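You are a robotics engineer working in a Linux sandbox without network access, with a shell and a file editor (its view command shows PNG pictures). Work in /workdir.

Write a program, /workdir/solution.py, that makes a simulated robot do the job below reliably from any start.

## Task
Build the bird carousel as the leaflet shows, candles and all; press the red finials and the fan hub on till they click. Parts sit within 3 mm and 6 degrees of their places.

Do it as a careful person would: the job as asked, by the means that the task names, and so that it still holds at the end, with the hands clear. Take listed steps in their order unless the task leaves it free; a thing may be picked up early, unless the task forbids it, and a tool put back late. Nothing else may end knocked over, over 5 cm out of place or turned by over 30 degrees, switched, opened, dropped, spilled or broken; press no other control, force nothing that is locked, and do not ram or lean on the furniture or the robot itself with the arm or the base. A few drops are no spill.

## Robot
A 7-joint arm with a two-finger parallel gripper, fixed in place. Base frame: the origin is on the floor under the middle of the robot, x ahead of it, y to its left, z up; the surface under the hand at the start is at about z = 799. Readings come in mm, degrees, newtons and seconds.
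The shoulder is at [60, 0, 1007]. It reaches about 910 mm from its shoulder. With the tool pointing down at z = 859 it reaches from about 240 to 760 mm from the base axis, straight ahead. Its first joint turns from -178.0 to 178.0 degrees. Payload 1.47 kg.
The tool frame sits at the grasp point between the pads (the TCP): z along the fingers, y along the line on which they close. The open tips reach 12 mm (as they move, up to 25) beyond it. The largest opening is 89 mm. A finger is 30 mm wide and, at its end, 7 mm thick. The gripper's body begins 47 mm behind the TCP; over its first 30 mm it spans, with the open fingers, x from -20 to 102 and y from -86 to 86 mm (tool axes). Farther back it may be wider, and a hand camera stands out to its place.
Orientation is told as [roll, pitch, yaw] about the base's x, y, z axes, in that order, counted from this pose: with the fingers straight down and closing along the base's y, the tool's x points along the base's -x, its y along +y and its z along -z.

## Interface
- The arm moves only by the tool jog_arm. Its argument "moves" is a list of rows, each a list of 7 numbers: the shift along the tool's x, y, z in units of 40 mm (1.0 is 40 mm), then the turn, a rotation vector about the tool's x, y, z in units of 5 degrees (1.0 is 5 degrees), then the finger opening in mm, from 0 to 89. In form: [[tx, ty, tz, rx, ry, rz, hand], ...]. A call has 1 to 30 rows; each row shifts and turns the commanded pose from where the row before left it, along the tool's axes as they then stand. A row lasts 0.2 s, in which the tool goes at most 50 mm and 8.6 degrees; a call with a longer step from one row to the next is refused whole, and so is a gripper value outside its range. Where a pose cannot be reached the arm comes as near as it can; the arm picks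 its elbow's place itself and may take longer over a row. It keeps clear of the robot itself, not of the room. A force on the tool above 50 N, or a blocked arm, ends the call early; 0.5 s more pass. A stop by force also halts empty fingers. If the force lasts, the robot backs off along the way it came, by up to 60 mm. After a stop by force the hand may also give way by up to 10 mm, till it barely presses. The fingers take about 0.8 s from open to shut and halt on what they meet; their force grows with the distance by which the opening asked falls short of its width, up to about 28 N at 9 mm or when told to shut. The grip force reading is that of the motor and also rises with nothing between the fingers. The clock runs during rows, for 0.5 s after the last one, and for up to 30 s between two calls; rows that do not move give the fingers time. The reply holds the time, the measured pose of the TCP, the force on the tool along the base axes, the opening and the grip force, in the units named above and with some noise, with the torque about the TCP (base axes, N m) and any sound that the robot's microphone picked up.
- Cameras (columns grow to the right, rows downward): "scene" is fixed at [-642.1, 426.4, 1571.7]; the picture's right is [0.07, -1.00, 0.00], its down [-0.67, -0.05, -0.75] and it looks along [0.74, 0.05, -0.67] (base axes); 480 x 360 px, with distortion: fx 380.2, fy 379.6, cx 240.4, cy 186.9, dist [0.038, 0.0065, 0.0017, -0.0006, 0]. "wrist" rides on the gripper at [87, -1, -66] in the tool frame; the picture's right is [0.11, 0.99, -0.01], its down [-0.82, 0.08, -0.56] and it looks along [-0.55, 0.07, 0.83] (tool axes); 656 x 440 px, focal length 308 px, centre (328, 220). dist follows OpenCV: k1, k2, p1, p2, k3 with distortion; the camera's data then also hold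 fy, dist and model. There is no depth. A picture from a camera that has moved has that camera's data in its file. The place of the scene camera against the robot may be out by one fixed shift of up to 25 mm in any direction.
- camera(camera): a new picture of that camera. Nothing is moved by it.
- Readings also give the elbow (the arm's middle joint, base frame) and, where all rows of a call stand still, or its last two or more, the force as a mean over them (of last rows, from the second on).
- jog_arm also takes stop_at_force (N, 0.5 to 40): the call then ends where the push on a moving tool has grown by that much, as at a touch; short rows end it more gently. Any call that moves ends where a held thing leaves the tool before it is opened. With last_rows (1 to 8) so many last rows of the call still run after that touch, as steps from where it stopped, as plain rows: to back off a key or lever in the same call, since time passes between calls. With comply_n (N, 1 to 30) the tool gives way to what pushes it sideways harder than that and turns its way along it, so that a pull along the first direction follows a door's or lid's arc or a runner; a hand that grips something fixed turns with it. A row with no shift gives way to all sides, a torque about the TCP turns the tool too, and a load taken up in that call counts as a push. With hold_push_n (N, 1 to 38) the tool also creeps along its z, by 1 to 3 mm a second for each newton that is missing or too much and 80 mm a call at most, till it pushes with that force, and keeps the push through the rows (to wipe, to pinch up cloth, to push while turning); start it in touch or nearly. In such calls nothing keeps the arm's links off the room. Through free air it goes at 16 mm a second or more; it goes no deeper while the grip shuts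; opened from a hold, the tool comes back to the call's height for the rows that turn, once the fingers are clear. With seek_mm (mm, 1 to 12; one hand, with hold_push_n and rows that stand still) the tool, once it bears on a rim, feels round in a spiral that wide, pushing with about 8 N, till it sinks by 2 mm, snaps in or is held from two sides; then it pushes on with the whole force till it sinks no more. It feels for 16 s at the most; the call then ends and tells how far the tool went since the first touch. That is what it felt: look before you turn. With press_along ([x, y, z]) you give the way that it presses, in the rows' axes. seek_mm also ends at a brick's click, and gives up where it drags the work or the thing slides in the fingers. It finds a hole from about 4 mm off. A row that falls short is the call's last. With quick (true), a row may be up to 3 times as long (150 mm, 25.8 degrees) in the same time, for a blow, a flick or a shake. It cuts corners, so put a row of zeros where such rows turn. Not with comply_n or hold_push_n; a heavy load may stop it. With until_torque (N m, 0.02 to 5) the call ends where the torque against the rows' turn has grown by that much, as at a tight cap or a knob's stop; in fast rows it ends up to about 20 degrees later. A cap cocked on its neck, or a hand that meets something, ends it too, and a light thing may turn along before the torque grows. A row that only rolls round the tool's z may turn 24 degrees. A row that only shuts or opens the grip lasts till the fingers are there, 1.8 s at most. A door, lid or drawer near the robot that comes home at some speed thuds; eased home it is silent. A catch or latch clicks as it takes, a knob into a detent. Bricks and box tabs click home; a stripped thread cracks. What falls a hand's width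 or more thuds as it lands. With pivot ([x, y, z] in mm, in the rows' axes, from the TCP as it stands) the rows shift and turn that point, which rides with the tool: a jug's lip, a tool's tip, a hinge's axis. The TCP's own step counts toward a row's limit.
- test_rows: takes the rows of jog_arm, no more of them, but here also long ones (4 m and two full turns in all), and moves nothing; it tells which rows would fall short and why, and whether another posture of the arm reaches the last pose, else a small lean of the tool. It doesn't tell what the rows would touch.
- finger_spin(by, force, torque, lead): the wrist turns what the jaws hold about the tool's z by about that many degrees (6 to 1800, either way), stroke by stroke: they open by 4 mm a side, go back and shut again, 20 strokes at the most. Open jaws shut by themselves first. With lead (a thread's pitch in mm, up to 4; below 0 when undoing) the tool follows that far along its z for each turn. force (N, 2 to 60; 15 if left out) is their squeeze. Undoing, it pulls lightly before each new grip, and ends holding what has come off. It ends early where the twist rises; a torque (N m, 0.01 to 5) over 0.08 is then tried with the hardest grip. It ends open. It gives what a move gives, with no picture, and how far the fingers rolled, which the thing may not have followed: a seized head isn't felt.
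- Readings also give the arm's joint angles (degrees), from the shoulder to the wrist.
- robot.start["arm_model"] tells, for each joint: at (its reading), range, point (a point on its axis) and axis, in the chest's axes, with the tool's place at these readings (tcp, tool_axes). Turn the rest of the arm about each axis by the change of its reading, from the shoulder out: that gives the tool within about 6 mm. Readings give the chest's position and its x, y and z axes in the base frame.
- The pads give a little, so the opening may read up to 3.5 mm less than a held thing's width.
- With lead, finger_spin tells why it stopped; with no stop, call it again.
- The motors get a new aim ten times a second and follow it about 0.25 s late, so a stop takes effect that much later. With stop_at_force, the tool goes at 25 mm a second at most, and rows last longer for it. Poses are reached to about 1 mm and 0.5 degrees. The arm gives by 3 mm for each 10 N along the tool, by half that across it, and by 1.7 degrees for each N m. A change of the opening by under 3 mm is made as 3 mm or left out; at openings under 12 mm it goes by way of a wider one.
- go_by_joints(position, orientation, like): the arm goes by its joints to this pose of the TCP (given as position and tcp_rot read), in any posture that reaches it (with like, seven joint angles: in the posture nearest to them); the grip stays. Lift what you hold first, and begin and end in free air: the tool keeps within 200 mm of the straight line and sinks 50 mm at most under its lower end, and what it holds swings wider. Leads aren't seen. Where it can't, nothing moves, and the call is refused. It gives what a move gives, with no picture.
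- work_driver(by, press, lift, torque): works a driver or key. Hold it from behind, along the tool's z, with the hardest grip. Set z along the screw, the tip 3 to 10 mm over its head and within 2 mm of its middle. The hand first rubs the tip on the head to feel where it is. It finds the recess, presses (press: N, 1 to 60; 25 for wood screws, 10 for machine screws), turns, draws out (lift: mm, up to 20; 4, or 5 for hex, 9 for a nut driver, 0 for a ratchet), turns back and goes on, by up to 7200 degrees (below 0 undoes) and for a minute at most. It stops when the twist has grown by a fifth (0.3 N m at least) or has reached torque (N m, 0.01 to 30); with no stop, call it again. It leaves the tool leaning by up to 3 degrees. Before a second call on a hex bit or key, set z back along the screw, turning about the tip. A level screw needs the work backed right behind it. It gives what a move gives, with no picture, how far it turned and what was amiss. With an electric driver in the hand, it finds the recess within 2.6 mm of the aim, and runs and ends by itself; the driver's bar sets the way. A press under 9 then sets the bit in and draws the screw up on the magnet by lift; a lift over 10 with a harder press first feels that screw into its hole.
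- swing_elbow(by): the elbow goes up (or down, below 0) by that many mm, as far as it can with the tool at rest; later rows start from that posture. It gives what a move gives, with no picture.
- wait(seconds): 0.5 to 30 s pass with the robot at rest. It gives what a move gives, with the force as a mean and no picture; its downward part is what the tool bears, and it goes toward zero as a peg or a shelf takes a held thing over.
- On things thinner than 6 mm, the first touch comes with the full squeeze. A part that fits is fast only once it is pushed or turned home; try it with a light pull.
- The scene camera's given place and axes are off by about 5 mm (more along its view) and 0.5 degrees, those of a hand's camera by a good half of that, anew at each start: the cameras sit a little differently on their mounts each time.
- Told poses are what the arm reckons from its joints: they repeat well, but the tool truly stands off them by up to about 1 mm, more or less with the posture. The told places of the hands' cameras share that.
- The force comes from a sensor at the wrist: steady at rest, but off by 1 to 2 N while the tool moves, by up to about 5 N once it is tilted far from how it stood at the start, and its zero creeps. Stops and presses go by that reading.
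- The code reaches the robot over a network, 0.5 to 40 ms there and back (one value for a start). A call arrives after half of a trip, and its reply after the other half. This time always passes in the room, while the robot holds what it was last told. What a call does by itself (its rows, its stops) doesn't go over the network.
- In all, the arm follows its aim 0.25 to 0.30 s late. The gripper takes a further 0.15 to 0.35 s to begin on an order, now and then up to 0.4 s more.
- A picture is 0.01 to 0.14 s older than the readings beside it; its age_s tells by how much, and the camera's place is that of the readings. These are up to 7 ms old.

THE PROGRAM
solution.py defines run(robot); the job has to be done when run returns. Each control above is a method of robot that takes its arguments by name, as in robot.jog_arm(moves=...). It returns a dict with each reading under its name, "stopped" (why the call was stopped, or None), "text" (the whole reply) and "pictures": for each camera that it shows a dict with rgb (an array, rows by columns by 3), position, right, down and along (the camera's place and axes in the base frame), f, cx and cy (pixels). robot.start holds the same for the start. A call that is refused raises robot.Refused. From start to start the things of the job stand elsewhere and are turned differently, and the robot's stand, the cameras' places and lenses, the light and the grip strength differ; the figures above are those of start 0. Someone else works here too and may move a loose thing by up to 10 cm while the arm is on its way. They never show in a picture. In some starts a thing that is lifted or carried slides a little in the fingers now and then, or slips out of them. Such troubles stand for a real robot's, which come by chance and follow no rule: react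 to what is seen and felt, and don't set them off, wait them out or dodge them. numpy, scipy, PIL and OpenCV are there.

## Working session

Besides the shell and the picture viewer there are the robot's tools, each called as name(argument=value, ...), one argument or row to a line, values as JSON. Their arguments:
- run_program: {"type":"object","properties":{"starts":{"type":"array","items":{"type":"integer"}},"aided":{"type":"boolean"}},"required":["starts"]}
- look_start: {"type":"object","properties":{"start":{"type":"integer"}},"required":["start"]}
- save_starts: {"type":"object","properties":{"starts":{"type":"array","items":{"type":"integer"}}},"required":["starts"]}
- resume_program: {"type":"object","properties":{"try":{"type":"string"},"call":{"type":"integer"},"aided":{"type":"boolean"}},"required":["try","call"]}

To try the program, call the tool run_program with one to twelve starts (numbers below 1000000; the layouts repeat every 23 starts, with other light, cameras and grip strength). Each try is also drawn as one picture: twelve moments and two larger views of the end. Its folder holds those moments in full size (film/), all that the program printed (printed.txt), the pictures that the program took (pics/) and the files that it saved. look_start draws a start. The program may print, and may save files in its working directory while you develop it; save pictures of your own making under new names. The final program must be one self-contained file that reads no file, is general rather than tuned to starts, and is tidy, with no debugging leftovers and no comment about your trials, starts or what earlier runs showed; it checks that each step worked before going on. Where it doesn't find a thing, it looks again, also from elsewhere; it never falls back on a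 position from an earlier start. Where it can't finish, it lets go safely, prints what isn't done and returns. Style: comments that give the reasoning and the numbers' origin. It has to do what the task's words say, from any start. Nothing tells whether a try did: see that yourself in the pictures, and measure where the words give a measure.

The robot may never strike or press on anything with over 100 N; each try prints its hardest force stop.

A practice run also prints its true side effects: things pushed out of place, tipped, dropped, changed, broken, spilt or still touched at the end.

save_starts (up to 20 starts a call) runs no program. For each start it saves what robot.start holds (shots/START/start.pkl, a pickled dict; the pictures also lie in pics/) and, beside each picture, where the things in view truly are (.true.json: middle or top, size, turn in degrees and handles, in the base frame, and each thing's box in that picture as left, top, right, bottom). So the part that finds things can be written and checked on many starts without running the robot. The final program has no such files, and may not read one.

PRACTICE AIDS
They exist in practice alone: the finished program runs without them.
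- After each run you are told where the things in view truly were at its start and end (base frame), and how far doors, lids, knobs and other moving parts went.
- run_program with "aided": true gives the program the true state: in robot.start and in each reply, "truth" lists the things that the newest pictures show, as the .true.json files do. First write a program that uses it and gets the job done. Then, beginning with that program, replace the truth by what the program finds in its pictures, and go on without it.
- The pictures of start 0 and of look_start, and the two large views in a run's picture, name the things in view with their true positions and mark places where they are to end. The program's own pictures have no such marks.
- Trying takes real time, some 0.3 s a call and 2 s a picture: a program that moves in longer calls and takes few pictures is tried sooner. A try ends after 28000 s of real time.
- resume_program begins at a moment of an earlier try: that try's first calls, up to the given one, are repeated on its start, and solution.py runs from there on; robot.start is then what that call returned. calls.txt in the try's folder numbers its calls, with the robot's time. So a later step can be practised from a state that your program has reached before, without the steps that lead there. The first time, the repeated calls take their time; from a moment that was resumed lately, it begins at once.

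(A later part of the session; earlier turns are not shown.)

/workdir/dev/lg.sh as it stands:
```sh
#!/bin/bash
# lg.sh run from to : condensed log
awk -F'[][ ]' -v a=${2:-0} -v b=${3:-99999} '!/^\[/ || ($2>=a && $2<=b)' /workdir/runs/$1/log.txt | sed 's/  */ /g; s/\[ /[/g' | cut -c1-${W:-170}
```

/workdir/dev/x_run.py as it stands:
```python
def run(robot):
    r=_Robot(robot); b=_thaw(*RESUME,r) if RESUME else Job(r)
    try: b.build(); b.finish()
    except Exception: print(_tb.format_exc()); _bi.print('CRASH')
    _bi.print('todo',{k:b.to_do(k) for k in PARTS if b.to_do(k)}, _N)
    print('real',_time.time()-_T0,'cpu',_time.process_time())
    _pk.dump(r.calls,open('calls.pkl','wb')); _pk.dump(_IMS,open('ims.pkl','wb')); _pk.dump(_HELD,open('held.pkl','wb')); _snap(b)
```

resume_program(
  try="024_start8",
  call=767,
  aided=true,
)

```text
start 8: the program ran to its end; ended at 1326 s after 144 calls; force stops 0; side effects: none; picture: runs/030_start8/film.png
truly, at the start (base frame, mm): carousel turntable middle [494.0, 278.0, 889.0], turned 86.0 degrees; little blue bird middle [714.0, 113.0, 828.0], turned -156.0 degrees; little blue bird middle [349.0, 477.0, 828.0], turned -144.0 degrees; turned pillar middle [569.0, 233.0, 877.0], turned -30.0 degrees; turned pillar middle [601.0, 198.0, 877.0], turned 140.0 degrees; bridge bar middle [318.0, 158.0, 815.0], turned -56.0 degrees; fan vane middle [1.0, 521.0, 818.0], turned -84.0 degrees; fan vane middle [88.0, 585.0, 830.0], turned 132.0 degrees; fan vane middle [141.0, 632.0, 830.0], turned 132.0 degrees; fan vane middle [85.0, 421.0, 815.0], turned -46.0 degrees; fan vane middle [233.0, 510.0, 815.0], turned -176.0 degrees; fan vane middle [138.0, 326.0, 815.0], turned 113.0 degrees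; little red candle middle [534.0, 200.0, 842.0], turned 69.0 degrees; little red candle middle [567.0, 166.0, 842.0], turned -100.0 degrees; little red candle middle [599.0, 131.0, 842.0], turned 92.0 degrees; little red candle middle [634.0, 163.0, 842.0], turned 97.0 degrees
truly, at the end (base frame, mm): carousel turntable middle [273.0, 359.0, 902.0], turned 147.0 degrees; little blue bird middle [289.0, 383.0, 871.0], turned 145.0 degrees; little blue bird middle [258.0, 335.0, 871.0], turned -35.0 degrees; turned pillar middle [222.0, 394.0, 891.0], turned -102.0 degrees; turned pillar middle [325.0, 322.0, 891.0], turned -70.0 degrees; bridge bar middle [274.0, 359.0, 939.0], turned -35.0 degrees; fan vane middle [321.0, 381.0, 983.0], turned 25.0 degrees; fan vane middle [226.0, 337.0, 983.0], turned -155.0 degrees; fan vane middle [317.0, 329.0, 983.0], turned -35.0 degrees; fan vane middle [278.0, 411.0, 983.0], turned 85.0 degrees; fan vane middle [231.0, 389.0, 984.0], turned 145.0 degrees; fan vane middle [269.0, 307.0, 983.0], turned -95.0 degrees; little red candle middle [336.0, 376.0, 856.0], turned -130.0 degrees; little red candle middle [279.0, 294.0, 856.0], turned -32.0 degrees; little red candle middle [268.0, 423.0, 856.0], turned -38.0 degrees; little red candle middle [211.0, 341.0, 856.0], turned -38.0 degrees
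truly, parts that move: flower press crank turns from 0 (shut) to 1800 (open) degrees: 0 at the start, 0 to 0 on the way, 0 at the end; typewriter Z key slides from 0 (shut) to 12 (open) mm: -0 at the start, -0 to -0 on the way, -0 at the end; typewriter A key slides from 0 (shut) to 12 (open) mm: -0 at the start, -0 to -0 on the way, -0 at the end; typewriter Q key slides from 0 (shut) to 12 (open) mm: -0 at the start, -0 to -0 on the way, -0 at the end; typewriter X key slides from 0 (shut) to 12 (open) mm: -0 at the start, -0 to -0 on the way, -0 at the end; typewriter S key slides from 0 (shut) to 12 (open) mm: -0 at the start, -0 to -0 on the way, -0 at the end; typewriter 1 key slides from 0 (shut) to 12 (open) mm: -0 at the start, -0 to -0 on the way, -0 at the end; typewriter C key slides from 0 (shut) to 12 (open) mm: -0 at the start, -0 to -0 on the way, -0 at the end
todo {} [911, 1326.1]
```

```bash
cd /workdir && W=140 dev/lg.sh 030_start8 | grep -E 'TROUBLE|Traceback|TEXT|shove|search vane|lower|SLID|PLAN|INSPECT|Error' | head -20
```

```text
[781 1122s] search vane r30 2.6s ['0.85 [85. 421. 815.] t37']
[781 1122s] PLAN none 1.2s
[781 1122s] PLAN none 0.9s
[826 1182s] search vane r30 2.7s ['0.85 [85. 421. 816.] t37']
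[826 1182s] PLAN none 1.4s
[826 1182s] PLAN none 1.1s
[826 1182s] PLAN 0.1s ASIDE grasp [10.25 0. 28.75] z[0.26 0. -0.97] yaw 180.0 w 9.6 costs 0.5 1.8 1.8 lean 34 34 open 10 [77. 24. 0. 107. 13
[826 1182s] PLAN 0.3s ASIDE grasp [13.99 -17.32 19.61] z[0.5 0.68 -0.53] yaw 155.5 w 15.5 costs 4.2 1.5 1.1 lean 24 24 open 5 [98. 5. 0. 133
[826 1182s] PLAN 0.1s ASIDE grasp [10.25 0. 28.75] z[0.26 0. -0.97] yaw 180.0 w 9.6 costs 0.5 1.9 1.8 lean 34 34 open 10 [76. 25. 0. 105. 13
[826 1182s] PLAN 0.2s ASIDE grasp [13.99 -17.32 19.61] z[0.5 0.68 -0.53] yaw 155.5 w 15.5 costs 4.2 1.5 1.2 lean 24 24 open 5 [97. 6. 0. 133
[826 1182s] PLAN none 1.0s
[826 1182s] PLAN 0.2s ASIDE grasp [15.9 -16.39 18.87] z[0.26 0.76 -0.59] yaw 168.1 w 15.5 costs 3.2 0.6 0.6 lean 17 17 open 10 [88. -3. 0. 1
[826 1182s] PLAN 0.3s ASIDE grasp [13.99 -17.32 19.61] z[0.5 0.68 -0.53] yaw 155.5 w 15.5 costs 4.2 1.5 1.5 lean 24 24 open 10 [96. 6. 0. 13
[826 1182s] PLAN none 1.0s
[826 1182s] PLAN 0.2s ASIDE grasp [15.9 -16.39 18.87] z[0.26 0.76 -0.59] yaw 168.1 w 15.5 costs 3.2 0.6 0.6 lean 17 17 open 10 [87. -2. 0. 1
[826 1182s] PLAN none 1.0s
[826 1182s] PLAN 0.4s ASIDE grasp [16.59 -18.5 20.53] z[0.5 0.68 -0.53] yaw 155.5 w 15.5 costs 5.8 1.0 1.0 lean 24 24 open 10 [96. 7. 0. 132
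[826 1182s] PLAN none 1.0s
[826 1182s] PLAN none 1.0s
[826 1182s] PLAN 0.2s ASIDE grasp [15.9 -16.39 18.87] z[0.26 0.76 -0.59] yaw 168.1 w 15.5 costs 3.2 0.6 0.6 lean 17 17 open 10 [87. 0. 0. 14
```

```bash
cd /workdir && ls src dev && wc -l src/*.py && cat dev/mk.sh dev/build.sh
```

```text
dev:
build.sh
calls.py
common.py
crops.py
ed.py
held.py
hooks.py
ims.py
kin0.py
lg.sh
lib0.py
m_base.py
m_parts.py
m_parts2.py
measure.py
mk.sh
mk1.sh
mkjobs.py
mont.py
pic.sh
t_clutter.py
t_find.py
t_plan.py
t_plan0.py
t_push.py
t_why.py
thaw.py
tr.py
x_diag.py
x_lib.py
x_one.py
x_run.py
x_survey.py

src:
a_geom.py
b_kit.py
c_vision.py
d_find.py
e_arm.py
f_plan.py
g_bench.py
h_job.py
   216 src/a_geom.py
   151 src/b_kit.py
   265 src/c_vision.py
   226 src/d_find.py
   180 src/e_arm.py
   207 src/f_plan.py
   388 src/g_bench.py
   425 src/h_job.py
  2058 total
#!/bin/bash
# mk.sh [try call]  -> dev build, optionally resuming from a snapshot
cd /workdir; if [ -n "$1" ]; then echo "RESUME=('/workdir/runs/$1',$2)"; else echo RESUME=None; fi > tmp/res.py
dev/build.sh dev/hooks.py tmp/res.py dev/x_run.py
#!/bin/bash
# usage: build.sh [extra dev files...]   (none = final)
cd /workdir; cat src/*.py "$@" > solution.py; python3 -m py_compile solution.py; wc -l solution.py
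```

```bash
cd /workdir && cat src/h_job.py
```

```text
# ---------------------------------------------------------------------------------------------
# The job
# ---------------------------------------------------------------------------------------------

# For each kind: what it goes on, its places there, and how far it slides from the first touch to home.
BRIDGE_SEAT = SOCKET_TOP - PILLAR_FOOT + PILLAR_SHOULDER
SEATS = {
    'turntable': ('base', [shift(PLATE_TOP * Z)], SOCKET_TOP - PLATE_TOP),
    'bird': ('turntable', [shift(at + DISC_TOP * Z) @ turn(Z, bearing(at) + 90) for at in PINS], PIN_TOP - DISC_TOP),
    'candle': ('base', [shift(at + PLATE_TOP * Z) for at in CUPS], SOCKET_TOP - PLATE_TOP),
    'pillar': ('base', [shift(at + (SOCKET_TOP - PILLAR_FOOT) * Z) for at in SOCKETS], PILLAR_FOOT),
    'bridge': ('base', [shift(BRIDGE_SEAT * Z)], PLATE_TOP + SPINDLE_TOP - BRIDGE_SEAT),
    'finial': ('bridge', [shift(at + BRIDGE_TOP * Z) for at in SOCKETS], PILLAR_TOP - PILLAR_SHOULDER - BRIDGE_TOP),
    'hub': ('turntable', [shift(COLLAR_TOP * Z)], SPINDLE_TOP - COLLAR_TOP),
    'vane': ('hub', [turn(Z, 60 * k) @ shift((HUB_HOLE, 0, HUB_TOP)) for k in range(6)], VANE_PEG)}
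CLICKING = ('finial', 'hub')
PATIENCE = 24           # steps without a part more in place; finding a dropped part and turning it over takes about 8
# Where to try for a hole that is not where it was seen: rings a peg's play apart.
FEELING = [0 * X] * 2 + [heading(a) for a in range(0, 360, 60)] + [2 * heading(a) for a in range(0, 360, 36)]


class Job(Bench):
    # ----- Choosing

    def seats(self, kind, exact=True):
        """The places in the carousel that are still free for a kind, in every turn that will do."""
        on, seats, _ = SEATS[kind]
        taken = [body.pose[:3, 3] for body in self.built if body.kind == kind]
        places = []
        for parent, seat, yaw in itertools.product(self.built, seats, SAME_TO_HOLD.get(kind, ROUND)):
            seat = pose(seat[:3, :3], seat[:3, 3] * self.scale) @ turn(Z, yaw)
            if parent.kind == on and all(norm((parent.pose @ seat)[:3, 3] - point) > 8 for point in taken):
                # Turntable and hub spin freely, but if the hand can, they go on as the leaflet draws them.
                unlike = exact and yaw % {'turntable': 180, 'hub': 60}.get(kind, 1) > 0
                places.append(Place(parent.pose @ seat, 5 * unlike, (parent, seat)))
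        return places

    def entry(self, kind):
        return SEATS[kind][2] * self.scale

    def free_spot(self, part):
        """The place on the table with the most room for a leaning hand."""
        foot = self.on_table(self.kinematics.shoulder)
        spots = foot + lattice(600, 20)
        spots = spots[(apply(inv(self.edge), spots)[:, 0] > 90) & np.any([view.shows(spots) for view in self.overview], 0)]
        points = self.planner(part).room.points[::5]
        return max(spots, key=lambda spot: np.min(norm((points - spot)[:, :2]) - 0.6 * (points[:, 2] - self.table))
                   - abs(norm(spot - foot) - 470) / 8)

    def lay_bys(self, part):
        return self.ways_to_lay(part, tuple(self.free_spot(part)))

    @functools.cache
    def ways_to_lay(self, part, spot):
        """Poses at a spot to let go of a part in; each costs as much as going on from how it will then lie."""
        alike = SAME_TO_HOLD.get(part.kind, ROUND)
        downs = np.array([apply(turn(Z, yaw) @ turn(Y, tilt), Z) for tilt in range(2, 180, 8)
                          for yaw in np.arange(0, 1 if alike is ROUND else 360 / len(alike), 8 / heading(tilt)[1])])
        ends, falls = part.shape.topple(downs)
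        rests = np.argmax(angle(ends[:, None], ends) < 22, 1)

        @functools.cache
        def onward(rest, yaw):
            T = set_down(part.shape, turn(Z, yaw) @ inv(frame(-ends[rest], (1, 2, 3))), spot)
            plan = self.plan_from(part, T, self.seats(part.kind, False))
            return T, min(plan.cost, 20) if plan else 20 + angle(ends[rest], -Z) / 10

        places = []
        for (down, rest, fall), yaw in itertools.product(zip(downs, rests, falls), range(0, 360, 45)):
            # The fingers jog it as they open and it may swing on past a shallow rest, so it is judged by
            # the worst that some degrees either way can do; the more of them, the longer this has gone on.
            near = (angle(downs, down) < 20 + self.idle) | (angle(downs, ends[rest]) < 12)
            cost = fall / 2 + max(onward(other, yaw)[1] for other in set(rests[near]))
            T = set_down(part.shape, onward(rest, yaw)[0] @ swing(down, ends[rest]), spot)
            places += [Place(T @ turn(Z, same), cost) for same in alike]
        least = min(place.cost for place in places)
        return [Place(place.pose, place.cost - least) for place in places]

    def plan_from(self, part, T, goals):
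        starts = [Place(T @ turn(Z, yaw)) for yaw in SAME_TO_HOLD.get(part.kind, ROUND)]
        grasps = grasps_for(part.kind, part.shape, goals[0].seat is None)
        return self.planner(part).plan(grasps, starts, goals, self.entry(part.kind) + 35)

    def can_take(self, part, T):
        return self.plan_from(part, T, [Place(T)]) is not None

    def plan(self, part):
        """A plan to bring the part to its place or, if it lies too awkwardly for that, to turn it over."""
        plan = self.plan_from(part, part.pose, self.seats(part.kind, False))
        # A round bird at the very edge of the pads could pop out; turned first, it can mostly be held better.
        poor = plan is None or (part.kind == 'bird' and plan.grasp.cost > 2.2 and not self.idle)
        if poor and self.can_take(part, part.pose):
            plan = self.plan_from(part, part.pose, self.lay_bys(part)) or plan
        return plan

    def choose(self, kind):
        """The part of a kind to take next and its plan, which is None if no part can be got at."""
        def covered(part):
            points = part.points
            others = np.vstack([body.points for body in self.besides(part) if body.kind in PARTS])
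            distance, k = cKDTree(points[:, :2]).query(others[:, :2])
            return np.any((distance < 1) & (others[:, 2] > points[k, 2]))

        # What lies askew has few grasps, so it goes first, while the carousel still has the most room.
        options = []
        for part in sorted(self.loose(kind), key=lambda body: (covered(body), round(body.pose[2, 2], 1))):
            if kind == 'vane' and part.pose[2, 2] < 0.995:
                # From high up, a vane on its back can pass for one the right way up.
                part = self.look_afresh(part, 30)
            plan = self.plan(part)
            if plan:
                options.append((plan.cost, (part, plan)))
                if plan.cost < 3 or part.pose[2, 2] < 0.995:
                    break
        return cheapest(options) if options else (part, None)

    # ----- Handling

    def come_near(self, visit, stop):
        """Go to one of a visit's stops, looking on the way. If that fails, the visit stays shunned."""
        self.shunned.append(visit.stops[0])
        views = self.come_to(visit.stops[stop], visit.joints[stop])
        self.shunned.pop()
        return views

    def take(self, part, plan):
        arm, visit = self.arm, plan.take
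        arm.opening, on_part = visit.opening, inv(part.pose) @ visit.stops[0]
        views = self.come_near(visit, 1)
        self.confirm(part, views)
        tool = part.pose @ on_part
        if part.kind == 'turntable':
            self.find_pins(part, views)
        self.shunned.append(tool)
        if arm.jog(tool, step=5, stop_at_force=6):
            raise Trouble(f'the hand met something on its way to a {part.kind}')
        arm.grip(plan.grasp.width - 16)         # the full squeeze comes at 9 mm under the width
        print('took', part.kind, 'gap', arm.gap, 'width %.1f' % plan.grasp.width, 'off', (inv(tool) @ arm.tool)[:3, 3])
        # A vane's stem gets up to 6.5 mm narrower as it rolls.
        if not -(7.5 if part.kind == 'vane' else 2.5) < arm.gap - plan.grasp.width < 2.5 or arm.gap < 3:
            arm.grip(visit.opening)
            raise Trouble(f'the fingers did not close on a {part.kind} as they should')
        self.shunned.pop()
        # Closing, the pads centre the part between them, but do not move it along them.
        self.held, self.taken_at = part, visit
        self.hold = self.first_hold = shift((inv(arm.tool) @ tool)[:3, 3] * (1, 0, 1)) @ inv(tool) @ part.pose
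        arm.move(shift(LIFT * Z) @ arm.aim, step=8)
        if self.refit_held(self.look()) < 0.25:
            arm.jog(tool, step=5, stop_at_force=3)
            self.let_go(visit.opening)
            self.look_afresh(part, 60)
            raise Trouble(f'a {part.kind} did not sit in the fingers as it should')

    def let_go(self, opening):
        arm, part = self.arm, self.held
        part.pose, self.held = arm.tool @ self.hold, None
        arm.grip(opening)
        arm.move(arm.aim @ shift(-BACK_OFF * Z), step=10)

    def visit_with_held(self, places, rise):
        return self.planner().to_give(inv(self.hold), self.arm.gap, places, rise)

    def set_aside(self):
        """Put the held part down on free table, or else where it came from, and see how it has come to rest."""
        arm, part = self.arm, self.held
        visit = self.visit_with_held(self.lay_bys(part), LIFT) or self.taken_at
        self.travel(visit.stops[2], visit.joints[2])
        if not arm.jog(shift(8 * Z) @ visit.stops[0], step=5, stop_at_force=4):
            arm.jog(visit.stops[0], step=1.2, stop_at_force=2)
        self.let_go(visit.opening)
        self.look_afresh(part, 60)

    def visit_to_push(self, part, way):
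        """Where to set the shut fingertips down behind a part, to push it along `way`; None without room."""
        planner, lane = self.planner(part), frame(Z, way, self.on_table(part.middle))
        x, y, z = apply(inv(lane), part.points).T
        rear = x[(np.abs(y) < 4) & (z > 4)].min(initial=0)
        places = [Place(lane @ shift((rear - back, side, 2 + abs(lean) / 8)) @ turn(Z, yaw) @ turn(X, lean),
                        back / 4 + abs(side) / 2)
                  for back, side, yaw, lean in itertools.product((12, 16, 20), (0, -4, 4, -7, 7), range(0, 360, 90),
                                                                 range(-30, 31, 15))]
        # The hand needs room all along its way, so the things round it are smeared the other way.
        smeared = [planner.room.points - t * way for t in (0, 0.4, 0.8, 1.2)]
        planner.room = Room(np.vstack(smeared + [part.points]), self.table)
        return planner.visit(planner.options(frame(-Z, X, tip_reach(0) * Z), 0, places), [0], LIFT)

    def push_clear(self, part):
        """Push a part away from what it lies too close to, but not towards the table's edge."""
        arm, others, points = self.arm, cKDTree(self.room(part).points), part.points[::4]

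        def inland(way):
            return apply(inv(self.edge), points + way)[:, 0].min()

        def crowding(way):
            return sum(np.mean(1 / (others.query(points + t * way)[0] + 2) ** 2) for t in (0.15, 0.4, 0.7, 1))

        ways = [length * heading(a) for length in (20, 40) for a in ROUND]
        ways = sorted((way for way in ways if inland(way) > min(20, inland(0))), key=crowding)[:16]
        for way in sorted(ways, key=lambda way: not self.can_take(part, shift(way) @ part.pose)):
            visit = self.visit_to_push(part, way)
            if visit:
                arm.opening = 0
                self.confirm(part, self.come_near(visit, 2))
                self.shunned.append(visit.stops[0])     # a second push should be another one
                arm.jog(visit.stops[0], step=4, stop_at_force=3)
                print('shove down', (arm.tool - visit.stops[0])[:3, 3], way)
                if apart(arm.tool, visit.stops[0])[0] < 3:
                    arm.jog(shift(way + 5 * unit(way)) @ arm.aim, step=3, stop_at_force=5)
                print('shove end', (arm.tool - visit.stops[0])[:3, 3], arm.force)
                arm.move(shift(-3 * unit(way)) @ arm.aim, shift(LIFT * Z - 3 * unit(way)) @ arm.aim, step=8)
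                self.look_afresh(part, 70)
                return
        self.stale = True
        raise Trouble(f'the hand cannot get at a {part.kind}')

    def short_of(self, goal):
        """How far the held part still is above a pose. One that has slipped may have dropped right in."""
        return -np.inf if self.slipped() else (self.arm.tool @ self.hold - goal)[2, 3]

    def lower(self, aim, entry, force, enough):
        """Feel the held part into its hole; it begins to enter `entry` mm above the pose that aim() sees."""
        arm, goal = self.arm, aim([])
        for attempt, offset in enumerate(FEELING):
            arm.line_up(shift(offset) @ goal @ shift((entry + 3) * Z) @ inv(self.hold),
                        apply(self.hold, self.held.shape.low[2] * Z))
            tip = lambda: apply(arm.tool @ self.hold, self.held.shape.low[2] * Z) - apply(goal, self.held.shape.low[2] * Z)
            e0 = tip()
            stopped = arm.jog(shift(-(entry + 2 + force / 3) * Z) @ arm.aim, step=1.2, stop_at_force=force)
            print('lower', self.held.kind, attempt, offset[:2], 'before', e0, 'after', tip(), 'entry %.1f' % entry, bool(stopped))
            if self.short_of(goal) < enough:
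                return goal
            arm.move(shift(round(entry + 3 - self.short_of(goal)) * Z) @ arm.aim)
            if attempt % 7 == 0:
                view = self.look()
                self.refit_held(view)
                goal = aim([view])
        raise Trouble(f'a {self.held.kind} did not find its hole')

    def slipped(self):
        return self.held is not None and self.arm.gap < self.arm.opening + 3

    def give(self):
        """Put the held part into a free place of its kind. Returns False if this grasp does not allow it."""
        arm, part = self.arm, self.held
        entry = self.entry(part.kind)
        for _ in range(4):
            visit = self.visit_with_held(self.seats(part.kind), entry + 35)
            if visit is None:
                return False
            parent, seat = visit.place.seat
            views = self.come_near(visit, 2)
            self.refit_held(views[-1])
            self.refit_carousel(views)

            def aim(more):
                self.confirm(parent, views + more)
                return parent.pose @ seat

            if max(apart(aim([]) @ inv(self.hold), visit.stops[0])) < 5:
                break
        if part.kind == 'bridge':
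            for body in self.all_of('turntable') + self.all_of('pillar'):
                self.refit(body, views)
            tops = [apply(body.pose, PILLAR_TOP * self.scale * Z) for body in self.all_of('pillar')]
            tip = apply(self.all_of('turntable')[0].pose, (SPINDLE_TOP - 6) * self.scale * Z)
            goal = parent.pose @ seat
            print('bridge', tip - goal[:3, 3], np.mean(tops, 0) - goal[:3, 3], wrap(bearing(tops[0] - tops[1]) - bearing(goal[:3, 0]), 180), norm(tops[0] - tops[1]) / self.scale)
            self.lower(lambda more: shift((tip - goal[:3, 3]) * (1, 1, 0) + 24 * self.scale * Z) @ goal, entry - 24 * self.scale, 3, 2)
            entry = 20 * self.scale
        clicks = arm.clicks
        goal = self.lower(aim, entry, 3 if part.kind in ('bird', 'vane') else 7, entry - 3.5)
        if part.kind in CLICKING:
            # The pads hold about 16 N. A tighter fit slides in them and is pressed from above afterwards,
            # for a finger that slid down onto the bridge's end would lever the far pillar out.
            arm.push(25, lambda: arm.clicks > clicks or self.short_of(goal) < -0.5)
        else:
            arm.push(12, lambda: self.short_of(goal) < 1.2)
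        print('short', self.short_of(goal))
        self.let_go(visit.opening)
        part.pose, part.parent, part.seat, part.fast = goal, parent, seat, part.kind in CLICKING and arm.clicks > clicks
        self.built.append(part)
        self.check_seated(part)
        return True

    def seated(self, part):
        """Whether a part is believed to be within the task's 3 mm and 6 degrees, with a margin for the camera.

        A peg that is home holds its part within 3.5 degrees, which is closer than a lean can be seen;
        only a bird can turn farther, on its round pin.
        """
        off = inv(part.parent.pose @ part.seat) @ part.pose
        proud = part.kind in CLICKING and not part.fast     # it may stand high till it is pressed
        print('seated', part.kind, off[:3, 3], np.degrees(rotvec(off)))
        return (norm(off[:3, 3] * (1, 1, not proud)) < 2.5 and angle(off[:3, 2], Z) < 8
                and (part.kind != 'bird' or abs(bearing(off[:3, 0])) < 4.5))

    def check_seated(self, part):
        """See that a part is in its place, from here or else from other sides; if not, it counts as loose again."""
        views, facing = [self.look()], bearing(part.middle - self.kinematics.shoulder)
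        if part.kind in ('bird', 'vane'):       # these show little from behind the hand, and best from above
            views += self.look_at(part.middle, 220, leans=(20,))
        for side in (-90, 90, 0, None):
            self.refit_carousel(views)
            self.refit(part.parent, views)
            seen = self.refit(part, views)
            if seen and self.seated(part):
                return
            if side is not None:
                views += self.look_at(part.middle, 240, facing + side + np.array([-30, 0, 30]), (-20, 0))
        if not part.fast:       # pulling at a part that has clicked would lift all that it is fixed to
            self.built.remove(part)
            part.parent = None
            if not seen:
                self.lose(part)
        raise Trouble(f'a {part.kind} did not stay in its place')

    def press(self, part):
        """Press a part home with the shut fingertips, till it clicks; push fits take up to 35 N."""
        arm, clicks = self.arm, self.arm.clicks
        tips = frame(-Z, X, (part.shape.high[2] + tip_reach(0)) * Z)
        visit = self.planner(part).to_give(tips, 0, [Place(part.pose @ turn(Z, yaw)) for yaw in ROUND], LIFT)
        if visit is None:
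            raise Trouble(f'there is no room to press a {part.kind}')
        arm.opening, before = 0, part.middle
        self.refit_carousel(self.come_near(visit, 2))
        if norm(part.middle - before) > 5:
            raise Trouble('the carousel has moved')
        tool = shift(part.middle - before) @ visit.stops[0]
        arm.move(shift(12 * Z) @ tool)
        arm.jog(shift(-5 * Z) @ tool, step=1.5, stop_at_force=3)
        print('press touch', (arm.tool - tool)[:3, 3])
        part.fast = arm.push(40, lambda: arm.clicks > clicks)
        print('press end', (arm.tool - tool)[:3, 3])
        arm.move(visit.stops[2])
        self.check_seated(part)

    # ----- The whole job

    def to_do(self, kind):
        return PARTS[kind] - sum(body.kind == kind and body.fast == (kind in CLICKING) for body in self.built)

    def advance(self, kind):
        """Do the next thing that is needed for a kind, from whatever state the last one has left."""
        if self.slipped():
            part, self.held = self.held, None
            part.pose, self.stale = self.arm.tool @ self.hold, True
            self.lose(part)
        self.back_away()
        unpressed = [body for body in self.built if body.kind in CLICKING and not body.fast]
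        if self.base is None:
            self.survey()
        elif self.held:
            self.set_aside()
        elif self.stale:
            self.survey_again()
        elif unpressed:
            self.press(unpressed[0])
        elif self.missing(kind):
            self.hunt(kind)
        else:
            part, plan = self.choose(kind)
            if plan:
                self.take(part, plan)
                if plan.give.place.seat:
                    self.give()
            elif self.idle:
                self.push_clear(part)
            else:
                self.stale = True       # a nook between parts that are gone by now may have passed for clutter

    def inspect(self):
        """Look at the finished carousel from all round. Parts that are merely stood in may have been jogged."""
        views = self.look_round_carousel()
        self.refit_carousel(views)
        doubted = [part for part in self.built[1:] if not (self.refit(part, views) and self.seated(part))]
        print('INSPECT', [part.kind for part in doubted])
        for part in doubted:
            if part.kind in ('bird', 'candle', 'vane'):
                self.check_seated(part)
            else:
                print(f'A {part.kind} was put in its place, but can no longer be seen to be there.')

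    def build(self):
        """Work through the leaflet's steps in their order, for as long as that makes headway."""
        least = np.inf
        while self.idle < PATIENCE:
            left = [kind for kind in PARTS for _ in range(self.to_do(kind))]
            least, self.idle = min(least, len(left)), 0 if len(left) < least else self.idle + 1
            try:
                if not left:
                    return self.inspect()
                self.advance(left[0])
            except (Trouble, self.arm.robot.Refused) as trouble:
                print(f'Looking again: {trouble}.')

    def finish(self):
        """Put down whatever is still held, lift the hand clear, and tell what is not done."""
        arm = self.arm

        def put_down_here():
            if self.held and not self.slipped():
                arm.jog(shift((self.table - arm.tool[2, 3]) * Z) @ arm.tool, step=5, stop_at_force=3)
                self.let_go(arm.gap + 8)

        def lift_clear():
            arm.move(self.planner().raised(arm.tool, arm.joints, self.table + 330)[0])

        holding = self.held is not None and not self.slipped()
        for step in [self.back_away] + [self.set_aside] * holding + [put_down_here, lift_clear]:
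            try:
                step()
            except (Trouble, self.arm.robot.Refused) as trouble:
                print(f'While clearing up: {trouble}.')
        left = [f'{self.to_do(kind)} of {count} {kind}' for kind, count in PARTS.items() if self.to_do(kind)]
        print(f'Not in place: {", ".join(left)}.' if left else 'The carousel is built.')


def run(robot):
    job = Job(robot)
    try:
        job.build()
    finally:
        job.finish()
```

```bash
cd /workdir && dev/mk.sh && cat dev/hooks.py dev/x_run.py dev/lg.sh && df -h /workdir | tail -1
```

```text
2166 solution.py


# ======================= DEV HOOKS =======================
import pickle as _pk, time as _time, traceback as _tb, builtins as _bi
np.set_printoptions(suppress=True, precision=2, linewidth=200)
cv2.setNumThreads(1)
_LOG = open('log.txt', 'w'); _T0 = _time.time(); _N = [0, 0.0]
def print(*a, **k): _bi.print('[%d %.0fs]' % tuple(_N), *a, file=_LOG, flush=True)
def _p(T): return '%s z%s yaw %.1f' % (T[:3, 3], T[:3, 2].round(3), bearing(T[:3, 0]))
class _Robot:
    def __init__(s, r): s.r = r; s.start = r.start; s.Refused = r.Refused; s.calls = []; s.truth = None
    def __getattr__(s, name):
        def f(**k):
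            _N[0] += 1
            try: d = getattr(s.r, name)(**k)
            except s.r.Refused as e: print("REFUSED", name, e); s.calls.append((_N[0], "refused", k, {})); raise
            _N[1] = d.get('time', _N[1]); s.truth = d.get('truth', s.truth)
            s.calls.append((_N[0], name, k, {x: y for x, y in d.items() if x != 'pictures'}))
            extra = [l for l in d.get('text', '').split('\n') if l and l.split(':')[0] not in ('time', 'position', 'tcp_rot', 'ft_force', 'mean force', 'torque', 'finger_gap', 'finger_force', 'joint angles', 'elbow', 'chest position', 'chest axes', 'stops so far', "joints allow a turn about the tool's z of") and 'changed by as much' not in l]
            if extra and name != 'camera': print('   TEXT', name, ' | '.join(extra)[:300])
            return d
        return f
def _state(b): return dict(scale=b.scale, err=b.mount_error, table=b.table, edge=b.edge, clutter=b.clutter, mount=b.arm.mount, bodies=[(x.kind, x.pose, x in b.built) for x in b.bodies])
_cal = calibrate
def calibrate(*a):
    r = _cal(*a); print('calibrate', len(a[2]), _p(r[0]), 'scale %.4f' % r[1], r[2][:3, 3], np.degrees(rotvec(r[2])), 'match %.2f' % r[3]); return r
def _bgr(lab): return np.clip(cv2.cvtColor(lab.astype(np.float32), cv2.COLOR_Lab2BGR) * 255, 0, 255).astype(np.uint8)
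def _overlay(view, body, others, text, size=300):
    uv = view.project(apply(body.pose, view.contour(body, others)[0])); U = uv
    if len(uv) < 2: uv = np.array([[0, 0], [656, 440.]])
    c = (uv.min(0) + uv.max(0)) / 2; h = np.ptp(uv, axis=0).max() / 2 + 25; k = size / 2 / h
    M = -np.array([[k, 0, size / 2 - k * c[0]], [0, k, size / 2 - k * c[1]]]); M[:, 2] += size
    im = cv2.warpAffine(_bgr(view.lab), M, (size, size), flags=cv2.INTER_CUBIC)
    for p in U @ M[:, :2].T + M[:, 2]: cv2.circle(im, tuple(int(round(a * 16)) for a in p), 8, (0, 255, 0), -1, cv2.LINE_AA, 4)
    cv2.putText(im, text, (3, 14), 0, 0.45, (0, 0, 0), 3); cv2.putText(im, text, (3, 14), 0, 0.45, (255, 255, 255), 1)
    return im
import sys as _sys
_fit = fit; _IMS = []
def fit(body, views, others, *a, **k):
    T, m = _fit(body, views, others, *a, **k)
    who = _sys._getframe(1).f_code.co_name
    if who in ('refit', 'confirm') or who == '<genexpr>' and _sys._getframe(2).f_code.co_name == 'refit' and (body.kind != 'bird' or m > 0.5):
        who = who.replace('<genexpr>', 'refit')
        D = T @ inv(body.pose); d = apply(D, body.middle) - body.middle; r = np.degrees(rotvec(D))
        if 'held' in who: d = d @ views[0].tool[:3, :3]; r = r @ views[0].tool[:3, :3]
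        print('  ', who, body.kind, 'm %.2f' % m, 'd', d, 'r', r, '->', _p(T))
        for v in views[-2:]: _IMS.append((_N[0], body.kind, cv2.imencode('.jpg', _overlay(v, body.moved(T), others, '%d %s %s %.2f' % (_N[0], who, body.kind, m)))[1]))
    return T, m
_plan = Planner.plan
def _plan2(s, *a):
    t = _time.process_time(); r = _plan(s, *a)
    if _sys._getframe(2).f_code.co_name == 'onward': pass
    elif r: print('PLAN %.1fs' % (_time.process_time() - t), 'seat' if r.give.place.seat else 'ASIDE', 'grasp', _p(r.grasp.pose), 'w %.1f costs %.1f %.1f %.1f' % (r.grasp.width, r.grasp.cost, r.take.cost, r.give.cost), 'lean %.0f %.0f' % (angle(r.take.stops[0][:3, 2], -Z), angle(r.give.stops[0][:3, 2], -Z)), 'open %.0f' % (r.take.opening - r.grasp.width), r.take.joints[0].round(), r.give.joints[0].round())
    else: print('PLAN none %.1fs' % (_time.process_time() - t))
    return r
Planner.plan = _plan2
_rh = Bench.refit_held; _HELD = []
def _rh2(b, v):
    h0, f0 = b.hold, b.first_hold; m = _rh(b, v); _HELD.append((_N[0], b.held.kind, f0, b.hold, b.arm.gap, m))
    D = b.hold @ inv(h0); c = apply(h0, b.held.shape.low[2] * Z)
    print('held', b.held.kind, 'm %.2f' % m, 'gap', b.arm.gap, 'foot', apply(D, c) - c, 'r', np.degrees(rotvec(D)), 'SLID' if f0 is not b.first_hold else '')
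    _IMS.append((_N[0], 'held', cv2.imencode('.jpg', _overlay(View(*v._args, b.mount_error), v.in_front[-1], [], '%d held %.2f' % (_N[0], m)))[1])); return m
Bench.refit_held = _rh2
_search = search
def search(kind, *a):
    t = _time.process_time(); r = _search(kind, *a)
    print('search', kind, 'r%d' % a[3].radius, '%.1fs' % (_time.process_time() - t), ['%.2f %s t%.0f' % (s, b.middle.round(), angle(b.pose[:3, 2], Z)) for s, b in r]); return r
_T_init = Trouble.__init__
def _ti(s, *a): _T_init(s, *a); print('TROUBLE', *a)
Trouble.__init__ = _ti
def _freeze(b):
    ix = {id(x): i for i, x in enumerate(b.bodies)}
    d = {k: v for k, v in b.__dict__.items() if k not in ('arm', 'kinematics', 'shapes', 'bodies', 'built', 'base', 'held', 'overview', 'taken_at')}
    return dict(d=d, arm={k: v for k, v in b.arm.__dict__.items() if k != 'robot'}, kin=b.kinematics.__dict__, n=list(_N),
                seats=[x.seat for x in b.bodies], fast=[x.fast for x in b.bodies], bodies=[(x.kind, x.pose, ix.get(id(x.parent))) for x in b.bodies], built=[ix[id(x)] for x in b.built], held=ix.get(id(b.held)))
_View_init = View.__init__
def _vi(s, *a): _View_init(s, *a); s._args = a[:3]
View.__init__ = _vi
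_saved = [None]
def _snap(b):
    print('SNAP'); _pk.dump(_freeze(b), open('snap%d.pkl' % _N[0], 'wb'))
    if _saved[0] is not b.overview: _saved[0] = b.overview; _pk.dump([v._args for v in b.overview], open('overview%d.pkl' % _N[0], 'wb'))
_adv = Job.advance
def _adv2(b, kind):
    if b.base is not None: _snap(b)
    _adv(b, kind)
Job.advance = _adv2
def _thaw(folder, n, r):
    import glob
    f = _pk.load(open('%s/snap%d.pkl' % (folder, n), 'rb'))
    b = Job.__new__(Job); b.gone = []; b.stale = False; b.lean = b.idle = 0; b.taken_at = None; b.__dict__.update(f['d']); b.arm = Arm.__new__(Arm); b.arm.__dict__.update(f['arm']); b.arm.robot = r
    b.kinematics = Kinematics.__new__(Kinematics); b.kinematics.__dict__.update(f['kin']); _N[:] = f['n']
    b.shapes = {k: Shape(v, b.scale) for k, v in SOLIDS.items()}; b.bodies = [Body(k, b.shapes[k], frame(T[:3, 2], T[:3, 0], T[:3, 3])) for k, T, _ in f['bodies']]
    for x, (_, _, p) in zip(b.bodies, f['bodies']): x.parent = None if p is None else b.bodies[p]
    for i, x in enumerate(b.bodies): x.seat = f['seats'][i] if 'seats' in f else x.parent and inv(x.parent.pose) @ x.pose
    for x, k in zip(b.bodies, f.get('fast', ())): x.fast = k
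    b.built = [b.bodies[i] for i in f['built']]; b.base = b.built[0]; b.held = None if f['held'] is None else b.bodies[f['held']]
    ov = max(k for k in (int(g.split('overview')[-1][:-4]) for g in glob.glob(folder + '/overview*.pkl')) if k <= n)
    b.overview = [View(*a, b.mount_error) for a in _pk.load(open('%s/overview%d.pkl' % (folder, ov), 'rb'))]
    return b
def run(robot):
    r=_Robot(robot); b=_thaw(*RESUME,r) if RESUME else Job(r)
    try: b.build(); b.finish()
    except Exception: print(_tb.format_exc()); _bi.print('CRASH')
    _bi.print('todo',{k:b.to_do(k) for k in PARTS if b.to_do(k)}, _N)
    print('real',_time.time()-_T0,'cpu',_time.process_time())
    _pk.dump(r.calls,open('calls.pkl','wb')); _pk.dump(_IMS,open('ims.pkl','wb')); _pk.dump(_HELD,open('held.pkl','wb')); _snap(b)
#!/bin/bash
# lg.sh run from to : condensed log
awk -F'[][ ]' -v a=${2:-0} -v b=${3:-99999} '!/^\[/ || ($2>=a && $2<=b)' /workdir/runs/$1/log.txt | sed 's/  */ /g; s/\[ /[/g' | cut -c1-${W:-170}
/dev/vda        252G  5.6G   76G   7% /
```

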